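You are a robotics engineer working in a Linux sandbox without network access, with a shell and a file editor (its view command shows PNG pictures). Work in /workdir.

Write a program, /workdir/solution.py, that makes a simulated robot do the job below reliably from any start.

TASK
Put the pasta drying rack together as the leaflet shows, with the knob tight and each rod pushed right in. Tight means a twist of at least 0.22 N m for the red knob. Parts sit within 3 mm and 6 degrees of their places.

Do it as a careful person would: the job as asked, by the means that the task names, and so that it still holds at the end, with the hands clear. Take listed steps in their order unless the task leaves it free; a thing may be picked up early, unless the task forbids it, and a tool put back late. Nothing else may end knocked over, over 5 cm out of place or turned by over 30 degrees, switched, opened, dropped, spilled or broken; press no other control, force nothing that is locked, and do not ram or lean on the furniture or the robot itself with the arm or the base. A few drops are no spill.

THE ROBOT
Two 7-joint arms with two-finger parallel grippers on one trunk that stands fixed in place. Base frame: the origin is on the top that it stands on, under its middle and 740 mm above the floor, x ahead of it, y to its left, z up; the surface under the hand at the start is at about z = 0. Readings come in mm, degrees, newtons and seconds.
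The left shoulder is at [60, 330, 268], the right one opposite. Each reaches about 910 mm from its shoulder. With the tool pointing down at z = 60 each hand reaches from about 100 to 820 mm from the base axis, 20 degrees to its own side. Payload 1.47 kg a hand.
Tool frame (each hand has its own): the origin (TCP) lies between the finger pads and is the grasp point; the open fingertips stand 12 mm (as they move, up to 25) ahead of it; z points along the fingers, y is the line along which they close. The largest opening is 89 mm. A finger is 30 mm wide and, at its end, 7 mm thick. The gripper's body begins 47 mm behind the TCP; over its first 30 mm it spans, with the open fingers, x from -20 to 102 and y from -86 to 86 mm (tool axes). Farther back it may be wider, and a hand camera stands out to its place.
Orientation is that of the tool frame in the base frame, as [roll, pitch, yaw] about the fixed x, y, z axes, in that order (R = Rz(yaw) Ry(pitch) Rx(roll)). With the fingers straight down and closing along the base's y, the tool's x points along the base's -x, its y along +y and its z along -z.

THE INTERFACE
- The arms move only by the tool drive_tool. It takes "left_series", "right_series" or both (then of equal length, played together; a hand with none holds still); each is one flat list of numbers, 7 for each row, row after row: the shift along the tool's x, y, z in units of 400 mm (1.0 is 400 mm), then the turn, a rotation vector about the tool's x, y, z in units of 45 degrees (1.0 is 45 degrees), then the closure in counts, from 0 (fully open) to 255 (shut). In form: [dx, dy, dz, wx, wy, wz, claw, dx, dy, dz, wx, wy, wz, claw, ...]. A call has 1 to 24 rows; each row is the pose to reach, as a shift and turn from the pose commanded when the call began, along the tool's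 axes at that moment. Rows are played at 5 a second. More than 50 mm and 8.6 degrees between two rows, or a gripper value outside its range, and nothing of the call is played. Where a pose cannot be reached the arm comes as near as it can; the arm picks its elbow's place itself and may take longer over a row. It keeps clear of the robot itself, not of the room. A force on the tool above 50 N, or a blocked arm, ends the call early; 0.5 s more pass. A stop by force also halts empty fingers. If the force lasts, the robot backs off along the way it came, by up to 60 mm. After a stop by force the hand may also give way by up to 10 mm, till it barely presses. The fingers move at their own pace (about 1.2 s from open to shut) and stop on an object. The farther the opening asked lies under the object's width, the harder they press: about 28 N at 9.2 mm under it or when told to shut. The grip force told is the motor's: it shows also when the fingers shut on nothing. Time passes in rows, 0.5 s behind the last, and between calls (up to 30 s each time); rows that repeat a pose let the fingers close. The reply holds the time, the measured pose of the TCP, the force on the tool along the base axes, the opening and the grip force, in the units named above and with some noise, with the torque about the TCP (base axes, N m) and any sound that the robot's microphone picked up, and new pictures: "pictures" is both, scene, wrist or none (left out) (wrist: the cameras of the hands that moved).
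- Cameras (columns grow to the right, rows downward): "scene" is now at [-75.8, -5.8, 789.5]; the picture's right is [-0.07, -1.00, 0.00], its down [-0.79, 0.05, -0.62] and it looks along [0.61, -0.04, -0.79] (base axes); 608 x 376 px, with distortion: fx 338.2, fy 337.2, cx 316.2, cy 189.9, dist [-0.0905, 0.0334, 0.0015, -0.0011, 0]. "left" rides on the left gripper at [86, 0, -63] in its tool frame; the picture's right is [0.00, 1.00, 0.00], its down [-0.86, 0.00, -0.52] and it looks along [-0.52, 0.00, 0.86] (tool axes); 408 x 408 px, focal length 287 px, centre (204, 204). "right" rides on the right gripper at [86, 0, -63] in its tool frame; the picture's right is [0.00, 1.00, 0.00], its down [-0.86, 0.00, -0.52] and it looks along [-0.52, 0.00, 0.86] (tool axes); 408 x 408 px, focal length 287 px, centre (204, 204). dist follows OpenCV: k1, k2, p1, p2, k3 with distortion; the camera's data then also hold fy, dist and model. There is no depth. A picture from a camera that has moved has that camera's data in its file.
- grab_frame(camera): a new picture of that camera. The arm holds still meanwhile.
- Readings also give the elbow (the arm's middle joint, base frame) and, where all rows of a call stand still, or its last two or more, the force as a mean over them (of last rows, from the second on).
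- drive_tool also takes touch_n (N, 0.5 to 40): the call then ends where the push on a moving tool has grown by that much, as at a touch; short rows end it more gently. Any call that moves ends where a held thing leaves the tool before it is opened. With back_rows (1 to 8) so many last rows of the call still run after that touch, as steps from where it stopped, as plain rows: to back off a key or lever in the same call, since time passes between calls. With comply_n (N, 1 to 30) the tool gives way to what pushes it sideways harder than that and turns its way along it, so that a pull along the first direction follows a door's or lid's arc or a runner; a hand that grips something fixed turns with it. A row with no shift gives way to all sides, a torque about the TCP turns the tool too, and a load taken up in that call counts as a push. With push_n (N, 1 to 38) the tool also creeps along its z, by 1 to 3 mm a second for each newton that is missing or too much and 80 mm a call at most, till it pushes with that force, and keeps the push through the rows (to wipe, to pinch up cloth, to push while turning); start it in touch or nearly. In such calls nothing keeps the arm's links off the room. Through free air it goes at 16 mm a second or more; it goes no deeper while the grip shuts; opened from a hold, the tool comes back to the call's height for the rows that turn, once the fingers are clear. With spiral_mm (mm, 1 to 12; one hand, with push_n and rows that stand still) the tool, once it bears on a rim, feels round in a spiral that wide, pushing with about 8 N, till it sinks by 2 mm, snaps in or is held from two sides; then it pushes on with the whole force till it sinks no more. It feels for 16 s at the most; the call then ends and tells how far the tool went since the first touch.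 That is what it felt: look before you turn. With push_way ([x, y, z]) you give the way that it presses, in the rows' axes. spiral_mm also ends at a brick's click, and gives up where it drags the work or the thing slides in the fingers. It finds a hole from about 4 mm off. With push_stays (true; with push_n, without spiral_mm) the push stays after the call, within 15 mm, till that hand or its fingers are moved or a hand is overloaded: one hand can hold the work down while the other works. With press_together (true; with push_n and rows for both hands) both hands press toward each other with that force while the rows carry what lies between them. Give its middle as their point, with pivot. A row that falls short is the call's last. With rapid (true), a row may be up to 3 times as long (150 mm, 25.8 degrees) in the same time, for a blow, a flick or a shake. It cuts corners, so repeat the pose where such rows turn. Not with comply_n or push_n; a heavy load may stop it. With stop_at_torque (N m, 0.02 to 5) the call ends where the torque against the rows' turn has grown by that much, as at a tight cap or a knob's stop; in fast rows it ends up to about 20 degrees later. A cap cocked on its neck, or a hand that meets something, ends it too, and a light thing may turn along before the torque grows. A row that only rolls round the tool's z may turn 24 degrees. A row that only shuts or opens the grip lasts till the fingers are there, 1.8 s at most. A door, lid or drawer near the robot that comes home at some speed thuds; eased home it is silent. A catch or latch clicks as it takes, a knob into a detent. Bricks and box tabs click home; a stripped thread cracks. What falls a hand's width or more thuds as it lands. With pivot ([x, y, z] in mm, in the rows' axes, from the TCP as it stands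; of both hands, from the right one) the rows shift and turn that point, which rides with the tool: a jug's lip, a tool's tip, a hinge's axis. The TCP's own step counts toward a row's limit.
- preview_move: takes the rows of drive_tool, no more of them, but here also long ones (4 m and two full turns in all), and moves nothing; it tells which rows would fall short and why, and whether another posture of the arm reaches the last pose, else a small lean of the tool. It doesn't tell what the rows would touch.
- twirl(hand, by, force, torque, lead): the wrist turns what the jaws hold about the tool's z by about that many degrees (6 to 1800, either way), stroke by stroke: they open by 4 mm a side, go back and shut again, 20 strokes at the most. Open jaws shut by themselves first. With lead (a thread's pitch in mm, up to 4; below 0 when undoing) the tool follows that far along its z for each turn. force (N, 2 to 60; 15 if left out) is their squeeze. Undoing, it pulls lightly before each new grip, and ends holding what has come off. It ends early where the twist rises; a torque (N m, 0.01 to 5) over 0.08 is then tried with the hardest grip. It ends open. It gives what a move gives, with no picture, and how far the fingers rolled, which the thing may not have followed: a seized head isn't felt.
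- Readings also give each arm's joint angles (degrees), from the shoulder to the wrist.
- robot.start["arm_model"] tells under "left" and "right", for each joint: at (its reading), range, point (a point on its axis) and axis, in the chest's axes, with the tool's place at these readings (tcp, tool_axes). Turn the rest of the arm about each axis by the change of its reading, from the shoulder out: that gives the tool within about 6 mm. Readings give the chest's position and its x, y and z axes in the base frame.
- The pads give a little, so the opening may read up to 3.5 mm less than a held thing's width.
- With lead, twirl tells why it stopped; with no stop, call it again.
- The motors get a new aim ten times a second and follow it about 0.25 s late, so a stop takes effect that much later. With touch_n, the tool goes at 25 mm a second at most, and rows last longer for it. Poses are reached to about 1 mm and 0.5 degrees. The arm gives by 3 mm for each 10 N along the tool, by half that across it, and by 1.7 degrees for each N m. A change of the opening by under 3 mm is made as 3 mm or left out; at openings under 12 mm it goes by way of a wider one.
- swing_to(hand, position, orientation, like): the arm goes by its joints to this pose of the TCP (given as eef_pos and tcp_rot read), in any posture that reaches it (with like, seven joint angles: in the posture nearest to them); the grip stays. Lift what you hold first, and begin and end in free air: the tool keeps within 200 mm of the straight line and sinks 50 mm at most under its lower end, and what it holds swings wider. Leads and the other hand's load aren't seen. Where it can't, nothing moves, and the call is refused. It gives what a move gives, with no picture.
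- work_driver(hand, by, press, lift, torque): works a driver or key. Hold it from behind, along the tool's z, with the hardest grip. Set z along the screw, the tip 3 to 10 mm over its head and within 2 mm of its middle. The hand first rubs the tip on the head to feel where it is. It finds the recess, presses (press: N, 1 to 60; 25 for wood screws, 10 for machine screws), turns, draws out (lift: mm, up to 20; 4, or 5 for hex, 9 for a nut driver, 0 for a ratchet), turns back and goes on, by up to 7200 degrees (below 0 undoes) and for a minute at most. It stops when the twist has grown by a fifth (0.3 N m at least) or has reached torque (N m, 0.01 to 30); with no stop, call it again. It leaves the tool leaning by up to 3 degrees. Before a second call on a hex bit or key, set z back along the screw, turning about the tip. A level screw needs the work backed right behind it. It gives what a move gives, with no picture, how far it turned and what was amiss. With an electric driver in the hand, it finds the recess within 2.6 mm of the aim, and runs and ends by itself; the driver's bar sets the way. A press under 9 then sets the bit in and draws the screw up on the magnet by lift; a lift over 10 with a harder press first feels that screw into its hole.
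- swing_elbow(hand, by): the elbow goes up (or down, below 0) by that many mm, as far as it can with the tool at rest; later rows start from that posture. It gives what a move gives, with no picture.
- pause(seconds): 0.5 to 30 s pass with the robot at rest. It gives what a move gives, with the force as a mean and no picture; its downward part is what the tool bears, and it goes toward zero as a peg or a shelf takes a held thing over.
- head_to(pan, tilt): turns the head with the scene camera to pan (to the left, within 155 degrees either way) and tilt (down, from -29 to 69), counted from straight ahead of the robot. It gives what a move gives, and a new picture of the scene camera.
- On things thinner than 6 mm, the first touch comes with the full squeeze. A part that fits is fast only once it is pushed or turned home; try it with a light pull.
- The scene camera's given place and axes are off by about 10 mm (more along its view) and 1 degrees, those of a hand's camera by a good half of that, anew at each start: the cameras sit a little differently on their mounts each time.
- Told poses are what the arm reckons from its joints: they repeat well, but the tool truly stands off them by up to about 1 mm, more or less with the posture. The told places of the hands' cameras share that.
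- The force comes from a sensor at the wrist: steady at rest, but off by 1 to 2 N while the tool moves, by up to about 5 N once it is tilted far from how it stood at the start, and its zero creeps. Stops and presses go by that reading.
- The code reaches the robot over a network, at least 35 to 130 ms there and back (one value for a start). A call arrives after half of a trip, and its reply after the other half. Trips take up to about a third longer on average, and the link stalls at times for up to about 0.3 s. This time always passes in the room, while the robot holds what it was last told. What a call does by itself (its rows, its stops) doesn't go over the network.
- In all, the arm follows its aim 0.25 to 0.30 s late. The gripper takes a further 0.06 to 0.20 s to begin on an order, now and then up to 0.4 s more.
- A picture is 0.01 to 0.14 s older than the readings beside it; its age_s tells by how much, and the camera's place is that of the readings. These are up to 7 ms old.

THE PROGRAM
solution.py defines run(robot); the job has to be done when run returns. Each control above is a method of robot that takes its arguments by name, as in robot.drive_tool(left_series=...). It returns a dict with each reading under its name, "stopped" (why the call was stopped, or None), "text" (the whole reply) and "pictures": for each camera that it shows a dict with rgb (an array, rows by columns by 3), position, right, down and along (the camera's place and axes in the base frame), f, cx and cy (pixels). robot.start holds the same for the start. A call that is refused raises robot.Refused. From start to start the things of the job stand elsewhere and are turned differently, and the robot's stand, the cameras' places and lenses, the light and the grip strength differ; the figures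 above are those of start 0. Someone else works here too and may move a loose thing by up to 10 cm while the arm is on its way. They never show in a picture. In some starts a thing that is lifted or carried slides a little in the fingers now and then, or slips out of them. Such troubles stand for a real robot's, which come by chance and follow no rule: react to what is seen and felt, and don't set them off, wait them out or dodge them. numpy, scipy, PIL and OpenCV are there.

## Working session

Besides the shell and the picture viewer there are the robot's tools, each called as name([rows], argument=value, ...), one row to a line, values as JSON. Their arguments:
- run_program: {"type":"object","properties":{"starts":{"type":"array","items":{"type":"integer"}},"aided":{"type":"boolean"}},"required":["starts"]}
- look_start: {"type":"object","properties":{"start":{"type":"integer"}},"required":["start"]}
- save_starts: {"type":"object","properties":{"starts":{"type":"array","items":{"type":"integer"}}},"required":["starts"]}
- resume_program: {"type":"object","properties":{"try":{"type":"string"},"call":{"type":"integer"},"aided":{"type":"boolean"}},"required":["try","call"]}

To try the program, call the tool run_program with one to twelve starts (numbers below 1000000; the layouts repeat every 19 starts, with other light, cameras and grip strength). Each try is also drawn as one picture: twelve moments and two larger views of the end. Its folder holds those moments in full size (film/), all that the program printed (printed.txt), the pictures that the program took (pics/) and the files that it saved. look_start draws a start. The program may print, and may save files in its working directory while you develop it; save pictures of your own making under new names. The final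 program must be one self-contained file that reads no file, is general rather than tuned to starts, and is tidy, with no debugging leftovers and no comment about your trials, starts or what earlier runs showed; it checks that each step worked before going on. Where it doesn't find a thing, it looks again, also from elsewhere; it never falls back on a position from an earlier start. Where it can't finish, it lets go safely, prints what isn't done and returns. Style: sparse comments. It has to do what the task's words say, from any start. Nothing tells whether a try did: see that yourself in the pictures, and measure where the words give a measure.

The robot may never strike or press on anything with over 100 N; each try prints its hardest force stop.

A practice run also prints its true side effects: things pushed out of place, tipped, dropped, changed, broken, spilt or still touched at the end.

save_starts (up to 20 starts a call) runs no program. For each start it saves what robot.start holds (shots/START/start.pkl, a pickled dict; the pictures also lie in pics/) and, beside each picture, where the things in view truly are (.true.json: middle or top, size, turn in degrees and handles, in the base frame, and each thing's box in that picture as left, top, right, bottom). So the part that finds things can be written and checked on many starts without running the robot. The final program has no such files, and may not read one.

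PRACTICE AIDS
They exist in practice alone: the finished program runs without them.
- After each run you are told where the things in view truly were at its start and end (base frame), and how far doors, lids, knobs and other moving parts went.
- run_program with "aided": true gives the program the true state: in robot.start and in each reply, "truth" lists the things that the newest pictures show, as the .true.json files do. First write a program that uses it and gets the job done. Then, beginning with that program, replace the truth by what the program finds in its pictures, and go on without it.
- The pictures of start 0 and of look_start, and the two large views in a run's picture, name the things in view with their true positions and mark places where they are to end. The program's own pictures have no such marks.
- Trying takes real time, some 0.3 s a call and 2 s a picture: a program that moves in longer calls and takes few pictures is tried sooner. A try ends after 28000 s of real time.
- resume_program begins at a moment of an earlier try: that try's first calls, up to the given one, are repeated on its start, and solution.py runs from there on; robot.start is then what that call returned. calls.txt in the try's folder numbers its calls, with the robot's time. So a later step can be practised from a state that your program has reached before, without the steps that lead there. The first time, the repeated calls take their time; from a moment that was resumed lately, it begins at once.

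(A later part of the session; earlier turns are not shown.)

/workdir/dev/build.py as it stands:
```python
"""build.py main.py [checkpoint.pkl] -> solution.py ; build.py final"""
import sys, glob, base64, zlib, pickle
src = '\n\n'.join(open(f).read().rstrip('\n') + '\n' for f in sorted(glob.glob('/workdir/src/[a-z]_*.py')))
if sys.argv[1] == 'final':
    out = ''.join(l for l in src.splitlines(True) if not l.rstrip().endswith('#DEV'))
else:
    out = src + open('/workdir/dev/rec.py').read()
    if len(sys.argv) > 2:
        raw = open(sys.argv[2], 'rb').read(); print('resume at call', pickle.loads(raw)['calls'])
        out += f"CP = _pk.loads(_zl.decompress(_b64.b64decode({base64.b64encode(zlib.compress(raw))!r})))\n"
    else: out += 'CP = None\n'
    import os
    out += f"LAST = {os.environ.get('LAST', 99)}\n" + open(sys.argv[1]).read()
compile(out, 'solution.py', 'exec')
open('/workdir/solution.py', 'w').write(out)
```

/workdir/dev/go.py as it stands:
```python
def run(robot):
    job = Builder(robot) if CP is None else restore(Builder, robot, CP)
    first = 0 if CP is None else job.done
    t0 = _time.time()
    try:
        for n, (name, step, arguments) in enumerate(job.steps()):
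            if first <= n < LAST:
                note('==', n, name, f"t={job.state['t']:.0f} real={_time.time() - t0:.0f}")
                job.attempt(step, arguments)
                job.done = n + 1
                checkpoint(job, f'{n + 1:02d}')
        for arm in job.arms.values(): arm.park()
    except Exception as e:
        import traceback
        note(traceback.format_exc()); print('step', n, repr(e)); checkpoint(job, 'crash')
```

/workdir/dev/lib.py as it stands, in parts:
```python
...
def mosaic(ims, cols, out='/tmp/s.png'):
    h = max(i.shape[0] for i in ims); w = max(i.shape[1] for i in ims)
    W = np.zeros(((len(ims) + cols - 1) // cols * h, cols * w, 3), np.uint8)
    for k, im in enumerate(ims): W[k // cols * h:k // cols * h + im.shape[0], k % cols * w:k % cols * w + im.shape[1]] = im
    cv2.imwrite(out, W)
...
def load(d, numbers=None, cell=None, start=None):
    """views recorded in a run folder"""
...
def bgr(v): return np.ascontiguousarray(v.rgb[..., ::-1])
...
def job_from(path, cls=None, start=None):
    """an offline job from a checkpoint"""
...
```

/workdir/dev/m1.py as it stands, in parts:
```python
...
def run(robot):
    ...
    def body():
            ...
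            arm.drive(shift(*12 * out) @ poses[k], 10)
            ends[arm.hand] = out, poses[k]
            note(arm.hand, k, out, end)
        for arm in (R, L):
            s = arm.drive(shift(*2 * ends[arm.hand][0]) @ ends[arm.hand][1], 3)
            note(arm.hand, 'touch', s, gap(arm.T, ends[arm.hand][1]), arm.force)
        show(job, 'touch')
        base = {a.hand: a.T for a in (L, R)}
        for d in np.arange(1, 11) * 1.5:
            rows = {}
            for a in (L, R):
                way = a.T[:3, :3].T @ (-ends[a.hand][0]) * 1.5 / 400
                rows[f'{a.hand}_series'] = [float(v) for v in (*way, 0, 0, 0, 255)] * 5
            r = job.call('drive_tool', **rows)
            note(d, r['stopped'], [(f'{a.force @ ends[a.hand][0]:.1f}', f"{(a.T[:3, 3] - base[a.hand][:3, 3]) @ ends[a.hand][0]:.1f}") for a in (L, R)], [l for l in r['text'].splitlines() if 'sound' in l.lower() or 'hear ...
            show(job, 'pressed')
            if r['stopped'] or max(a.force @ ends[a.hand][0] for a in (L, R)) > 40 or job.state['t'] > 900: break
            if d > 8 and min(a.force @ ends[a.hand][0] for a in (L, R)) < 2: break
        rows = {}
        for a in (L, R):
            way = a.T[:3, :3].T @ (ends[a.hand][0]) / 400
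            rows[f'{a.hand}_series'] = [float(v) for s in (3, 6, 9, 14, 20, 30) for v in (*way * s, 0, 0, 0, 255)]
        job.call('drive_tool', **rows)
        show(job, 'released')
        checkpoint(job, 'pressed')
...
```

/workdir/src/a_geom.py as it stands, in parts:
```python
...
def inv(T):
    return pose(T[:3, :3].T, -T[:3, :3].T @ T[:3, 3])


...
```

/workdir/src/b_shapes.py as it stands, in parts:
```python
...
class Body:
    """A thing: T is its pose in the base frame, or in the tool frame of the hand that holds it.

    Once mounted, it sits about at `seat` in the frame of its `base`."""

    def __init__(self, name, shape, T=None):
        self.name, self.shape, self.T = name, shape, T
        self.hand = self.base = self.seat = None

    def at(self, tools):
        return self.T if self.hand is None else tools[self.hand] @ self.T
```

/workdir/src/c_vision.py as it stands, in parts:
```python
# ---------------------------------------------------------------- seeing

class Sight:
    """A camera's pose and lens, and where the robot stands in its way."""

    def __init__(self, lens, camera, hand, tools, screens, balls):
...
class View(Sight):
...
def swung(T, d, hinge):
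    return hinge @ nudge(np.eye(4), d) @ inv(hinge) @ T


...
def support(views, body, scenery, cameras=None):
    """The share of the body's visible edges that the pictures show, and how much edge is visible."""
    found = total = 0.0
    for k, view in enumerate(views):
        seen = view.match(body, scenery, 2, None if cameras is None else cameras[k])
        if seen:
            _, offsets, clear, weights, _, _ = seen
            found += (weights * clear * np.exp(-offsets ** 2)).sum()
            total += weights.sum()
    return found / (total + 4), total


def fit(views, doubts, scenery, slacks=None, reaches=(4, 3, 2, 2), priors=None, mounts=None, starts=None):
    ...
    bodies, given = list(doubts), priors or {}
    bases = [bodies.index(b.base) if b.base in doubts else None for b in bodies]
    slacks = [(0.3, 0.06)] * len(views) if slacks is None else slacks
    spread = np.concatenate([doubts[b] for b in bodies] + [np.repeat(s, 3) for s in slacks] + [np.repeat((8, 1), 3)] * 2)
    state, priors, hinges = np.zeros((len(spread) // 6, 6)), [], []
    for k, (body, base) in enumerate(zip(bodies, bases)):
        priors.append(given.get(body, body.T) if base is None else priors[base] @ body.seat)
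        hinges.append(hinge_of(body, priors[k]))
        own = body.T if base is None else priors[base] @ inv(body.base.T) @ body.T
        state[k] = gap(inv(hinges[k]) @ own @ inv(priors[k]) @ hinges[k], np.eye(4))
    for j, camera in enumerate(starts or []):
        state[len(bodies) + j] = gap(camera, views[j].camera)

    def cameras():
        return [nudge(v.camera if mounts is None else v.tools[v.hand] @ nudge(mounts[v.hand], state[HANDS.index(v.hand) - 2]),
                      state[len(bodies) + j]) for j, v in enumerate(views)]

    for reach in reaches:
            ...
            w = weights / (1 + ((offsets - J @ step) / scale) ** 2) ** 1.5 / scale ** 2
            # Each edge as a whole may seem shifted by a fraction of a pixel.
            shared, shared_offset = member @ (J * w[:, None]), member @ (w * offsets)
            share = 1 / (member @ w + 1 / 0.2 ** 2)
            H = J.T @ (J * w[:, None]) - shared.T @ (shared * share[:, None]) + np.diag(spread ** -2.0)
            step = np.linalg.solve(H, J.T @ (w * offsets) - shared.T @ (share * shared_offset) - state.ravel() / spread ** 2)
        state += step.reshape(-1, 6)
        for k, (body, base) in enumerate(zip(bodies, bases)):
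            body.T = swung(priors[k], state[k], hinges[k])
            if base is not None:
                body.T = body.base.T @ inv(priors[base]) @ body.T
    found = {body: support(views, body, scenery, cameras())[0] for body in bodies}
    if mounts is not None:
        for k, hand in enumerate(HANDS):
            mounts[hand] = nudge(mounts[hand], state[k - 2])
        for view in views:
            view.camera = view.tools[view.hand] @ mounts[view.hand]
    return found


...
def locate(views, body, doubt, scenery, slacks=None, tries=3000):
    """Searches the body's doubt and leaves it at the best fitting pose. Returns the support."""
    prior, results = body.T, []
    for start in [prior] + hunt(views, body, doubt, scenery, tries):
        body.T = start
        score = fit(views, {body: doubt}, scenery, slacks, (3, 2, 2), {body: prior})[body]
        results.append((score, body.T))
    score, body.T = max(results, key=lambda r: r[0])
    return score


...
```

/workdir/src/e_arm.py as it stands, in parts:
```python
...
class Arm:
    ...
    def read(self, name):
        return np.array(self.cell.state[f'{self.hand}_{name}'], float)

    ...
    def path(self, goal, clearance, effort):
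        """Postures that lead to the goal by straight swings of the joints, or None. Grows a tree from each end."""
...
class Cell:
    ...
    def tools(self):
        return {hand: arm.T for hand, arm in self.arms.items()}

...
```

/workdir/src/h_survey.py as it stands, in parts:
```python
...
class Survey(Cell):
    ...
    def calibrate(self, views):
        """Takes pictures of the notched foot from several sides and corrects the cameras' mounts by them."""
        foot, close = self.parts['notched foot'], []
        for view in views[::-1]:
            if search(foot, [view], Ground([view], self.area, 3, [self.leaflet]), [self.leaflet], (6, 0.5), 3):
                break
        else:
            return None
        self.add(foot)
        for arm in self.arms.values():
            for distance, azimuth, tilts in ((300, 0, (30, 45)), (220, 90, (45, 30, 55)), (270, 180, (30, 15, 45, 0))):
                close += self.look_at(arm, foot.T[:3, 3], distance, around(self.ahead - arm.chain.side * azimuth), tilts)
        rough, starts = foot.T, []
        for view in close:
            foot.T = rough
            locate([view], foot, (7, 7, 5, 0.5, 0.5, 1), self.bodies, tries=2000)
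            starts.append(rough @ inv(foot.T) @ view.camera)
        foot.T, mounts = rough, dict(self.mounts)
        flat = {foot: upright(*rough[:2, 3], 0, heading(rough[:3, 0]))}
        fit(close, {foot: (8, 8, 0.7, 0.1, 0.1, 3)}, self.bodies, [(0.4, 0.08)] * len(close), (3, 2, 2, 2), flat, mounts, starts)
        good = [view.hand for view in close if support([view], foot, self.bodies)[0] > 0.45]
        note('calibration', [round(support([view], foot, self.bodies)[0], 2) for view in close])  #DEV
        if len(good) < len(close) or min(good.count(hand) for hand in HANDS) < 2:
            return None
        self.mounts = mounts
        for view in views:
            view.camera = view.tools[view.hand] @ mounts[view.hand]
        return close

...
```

```bash
cd /workdir; sed -i 's/for d in np.arange(1, 11) \* 1.5:/for d in np.arange(1, 16) * 2.5:/; s/(-ends\[a.hand\]\[0\]) \* 1.5/(-ends[a.hand][0]) * 2.5/; s/> 40 or/> 44 or/; s/for s in (3, 6, 9, 14, 20, 30)/for s in (3, 6, 9, 12, 15, 20, 30, 40)/' dev/m1.py; grep -n "2.5\|44" dev/m1.py; python3 dev/build.py dev/m1.py runs/027_start2/cp_12.pkl
```

```text
30:        for d in np.arange(1, 16) * 2.5:
33:                way = a.T[:3, :3].T @ (-ends[a.hand][0]) * 2.5 / 400
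34:                rows[f'{a.hand}_series'] = [float(v) for v in (*way, 0, 0, 0, 255)] * 5
38:            if r['stopped'] or max(a.force @ ends[a.hand][0] for a in (L, R)) > 44 or job.state['t'] > 900: break
43:            rows[f'{a.hand}_series'] = [float(v) for s in (3, 6, 9, 12, 15, 20, 30, 40) for v in (*way * s, 0, 0, 0, 255)]
resume at call 368
```

resume_program(try="027_start2", call=368, aided=true)

```text
start 2: the program ran to its end; ended at 792 s after 38 calls; force stops 0; side effects: none; picture: runs/032_start2/film.png
truly, at the start (base frame, mm): notched foot middle [548.0, 68.0, 12.0], turned -8.0 degrees; arched foot middle [388.0, -280.0, 22.0], turned 90.0 degrees; rack post middle [464.0, -261.0, 35.0], turned -180.0 degrees; pale hub middle [553.0, -385.0, 29.0], turned 90.0 degrees; drying rod middle [654.0, 342.0, 27.0], turned 7.0 degrees; drying rod middle [616.0, 338.0, 27.0], turned 7.0 degrees; drying rod middle [578.0, 333.0, 27.0], turned 7.0 degrees; drying rod middle [541.0, 329.0, 27.0], turned 7.0 degrees; red collar middle [656.0, -388.0, 18.0], turned 136.0 degrees; dark hub middle [553.0, -275.0, 29.0], turned 90.0 degrees; drying rod middle [503.0, 324.0, 27.0], turned 7.0 degrees; drying rod middle [465.0, 320.0, 27.0], turned 7.0 degrees; drying rod middle [427.0, 315.0, 27.0], turned 7.0 degrees; drying rod middle [390.0, 311.0, 27.0], turned 7.0 degrees; brass washer middle [638.0, -320.0, 19.0], turned 90.0 degrees; red knob middle [663.0, -199.0, 26.0], turned -129.0 degrees
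truly, at the end (base frame, mm): notched foot middle [480.0, 35.0, 12.0], turned -47.0 degrees; arched foot middle [480.0, 35.0, 12.0], turned -137.0 degrees; rack post middle [480.0, 34.0, 135.0], turned 43.0 degrees; pale hub middle [480.0, 34.0, 180.0], turned 135.0 degrees; drying rod middle [542.0, 99.0, 172.0], turned -51.0 degrees; drying rod middle [416.0, -28.0, 172.0], turned -44.0 degrees; drying rod middle [578.0, 333.0, 27.0], turned 7.0 degrees; drying rod middle [540.0, 329.0, 27.0], turned 7.0 degrees; red collar middle [480.0, 34.0, 207.0], turned -135.0 degrees; dark hub middle [480.0, 34.0, 234.0], turned 135.0 degrees; drying rod middle [502.0, 324.0, 27.0], turned 7.0 degrees; drying rod middle [465.0, 320.0, 27.0], turned 7.0 degrees; drying rod middle [427.0, 315.0, 27.0], turned 7.0 degrees; drying rod middle [389.0, 311.0, 27.0], turned 7.0 degrees; brass washer middle [480.0, 34.0, 254.0], turned 134.0 degrees; red knob middle [480.0, 34.0, 271.0], turned -123.0 degrees
```

```bash
cd /workdir; cat runs/032_start2/notes.txt | cut -c1-220 | tail -32; grep -i -c "click\|sound\|heard" runs/032_start2/log.txt
```

```text
[369 v1] before [([541.0, 98.0, 172.0], 88, None), ([412.0, -30.0, 171.0], 87, None)] [[478.0, 34.0, 180.0]]
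[369 v1] [{'name': 'drying rod', 'centre': [541.0, 98.0, 172.0], 'size': [10.0, 10.0, 150.0], 'yaw': -53.0, 'tilt': 88, 'foot_top_z': [163.0, 181.0]}]
[374 v1] left 1 [0.72 0.69 0.  ] [596.31 149.1  170.14]
[379 v1] right 1 [-0.72 -0.69 -0.  ] [357.84 -79.02 169.52]
[380 v1] right touch None [-1.1  -1.02 -0.29  0.07  0.07  0.27] [-0.4 -0.4  0.7]
[381 v1] left touch None [ 1.75  1.04 -0.07 -0.07 -0.07 -0.03] [-0.3  0.3 -0.3]
[382 v2] touch [([541.0, 98.0, 171.0], 87, None), ([413.0, -29.0, 172.0], 88, None)] [[478.0, 35.0, 180.0]]
[383 v2] 2.5 None [('2.5', '-2.1'), ('2.5', '-2.3')] []
[384 v3] pressed [([541.0, 98.0, 171.0], 88, None), ([414.0, -28.0, 172.0], 88, None)] [[478.0, 35.0, 180.0]]
[385 v3] 5.0 None [('5.6', '-2.0'), ('9.0', '-2.8')] []
[386 v4] pressed [([541.0, 99.0, 171.0], 88, None), ([414.0, -28.0, 172.0], 88, None)] [[478.0, 35.0, 180.0]]
[387 v4] 7.5 None [('9.4', '-1.6'), ('12.6', '-3.2')] []
[388 v5] pressed [([541.0, 99.0, 172.0], 88, None), ([415.0, -27.0, 172.0], 88, None)] [[479.0, 35.0, 180.0]]
[389 v5] 10.0 None [('13.4', '-0.7'), ('17.8', '-4.3')] []
[390 v6] pressed [([542.0, 100.0, 172.0], 88, None), ([415.0, -27.0, 172.0], 88, None)] [[479.0, 36.0, 180.0]]
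[391 v6] 12.5 None [('17.4', '0.2'), ('21.6', '-5.4')] []
[392 v7] pressed [([542.0, 101.0, 172.0], 88, None), ([416.0, -26.0, 171.0], 88, None)] [[480.0, 36.0, 180.0]]
[393 v7] 15.0 None [('21.2', '0.5'), ('25.8', '-6.0')] []
[394 v8] pressed [([542.0, 102.0, 172.0], 88, None), ([416.0, -26.0, 171.0], 87, None)] [[480.0, 37.0, 180.0]]
[395 v8] 17.5 None [('25.0', '0.7'), ('30.7', '-6.6')] []
[396 v9] pressed [([542.0, 102.0, 173.0], 89, None), ([417.0, -26.0, 170.0], 87, None)] [[481.0, 37.0, 180.0]]
[397 v9] 20.0 None [('28.0', '1.8'), ('33.2', '-7.4')] []
[398 v10] pressed [([543.0, 103.0, 174.0], 89, None), ([418.0, -25.0, 170.0], 87, None)] [[482.0, 37.0, 180.0]]
[399 v10] 22.5 None [('32.2', '2.2'), ('37.7', '-8.0')] []
[400 v11] pressed [([543.0, 103.0, 174.0], 89, None), ([418.0, -25.0, 170.0], 86, None)] [[482.0, 38.0, 180.0]]
[401 v11] 25.0 None [('35.4', '2.5'), ('41.8', '-8.6')] []
[402 v12] pressed [([543.0, 104.0, 174.0], 89, None), ([419.0, -25.0, 169.0], 86, None)] [[482.0, 38.0, 180.0]]
[403 v12] 27.5 None [('39.3', '3.2'), ('46.6', '-9.5')] []
[404 v13] pressed [([543.0, 105.0, 175.0], 90, None), ([419.0, -24.0, 169.0], 86, None)] [[483.0, 38.0, 180.0]]
[406 v14] released [([542.0, 99.0, 172.0], 88, None), ([416.0, -28.0, 172.0], 88, None)] [[480.0, 34.0, 180.0]]
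0
```

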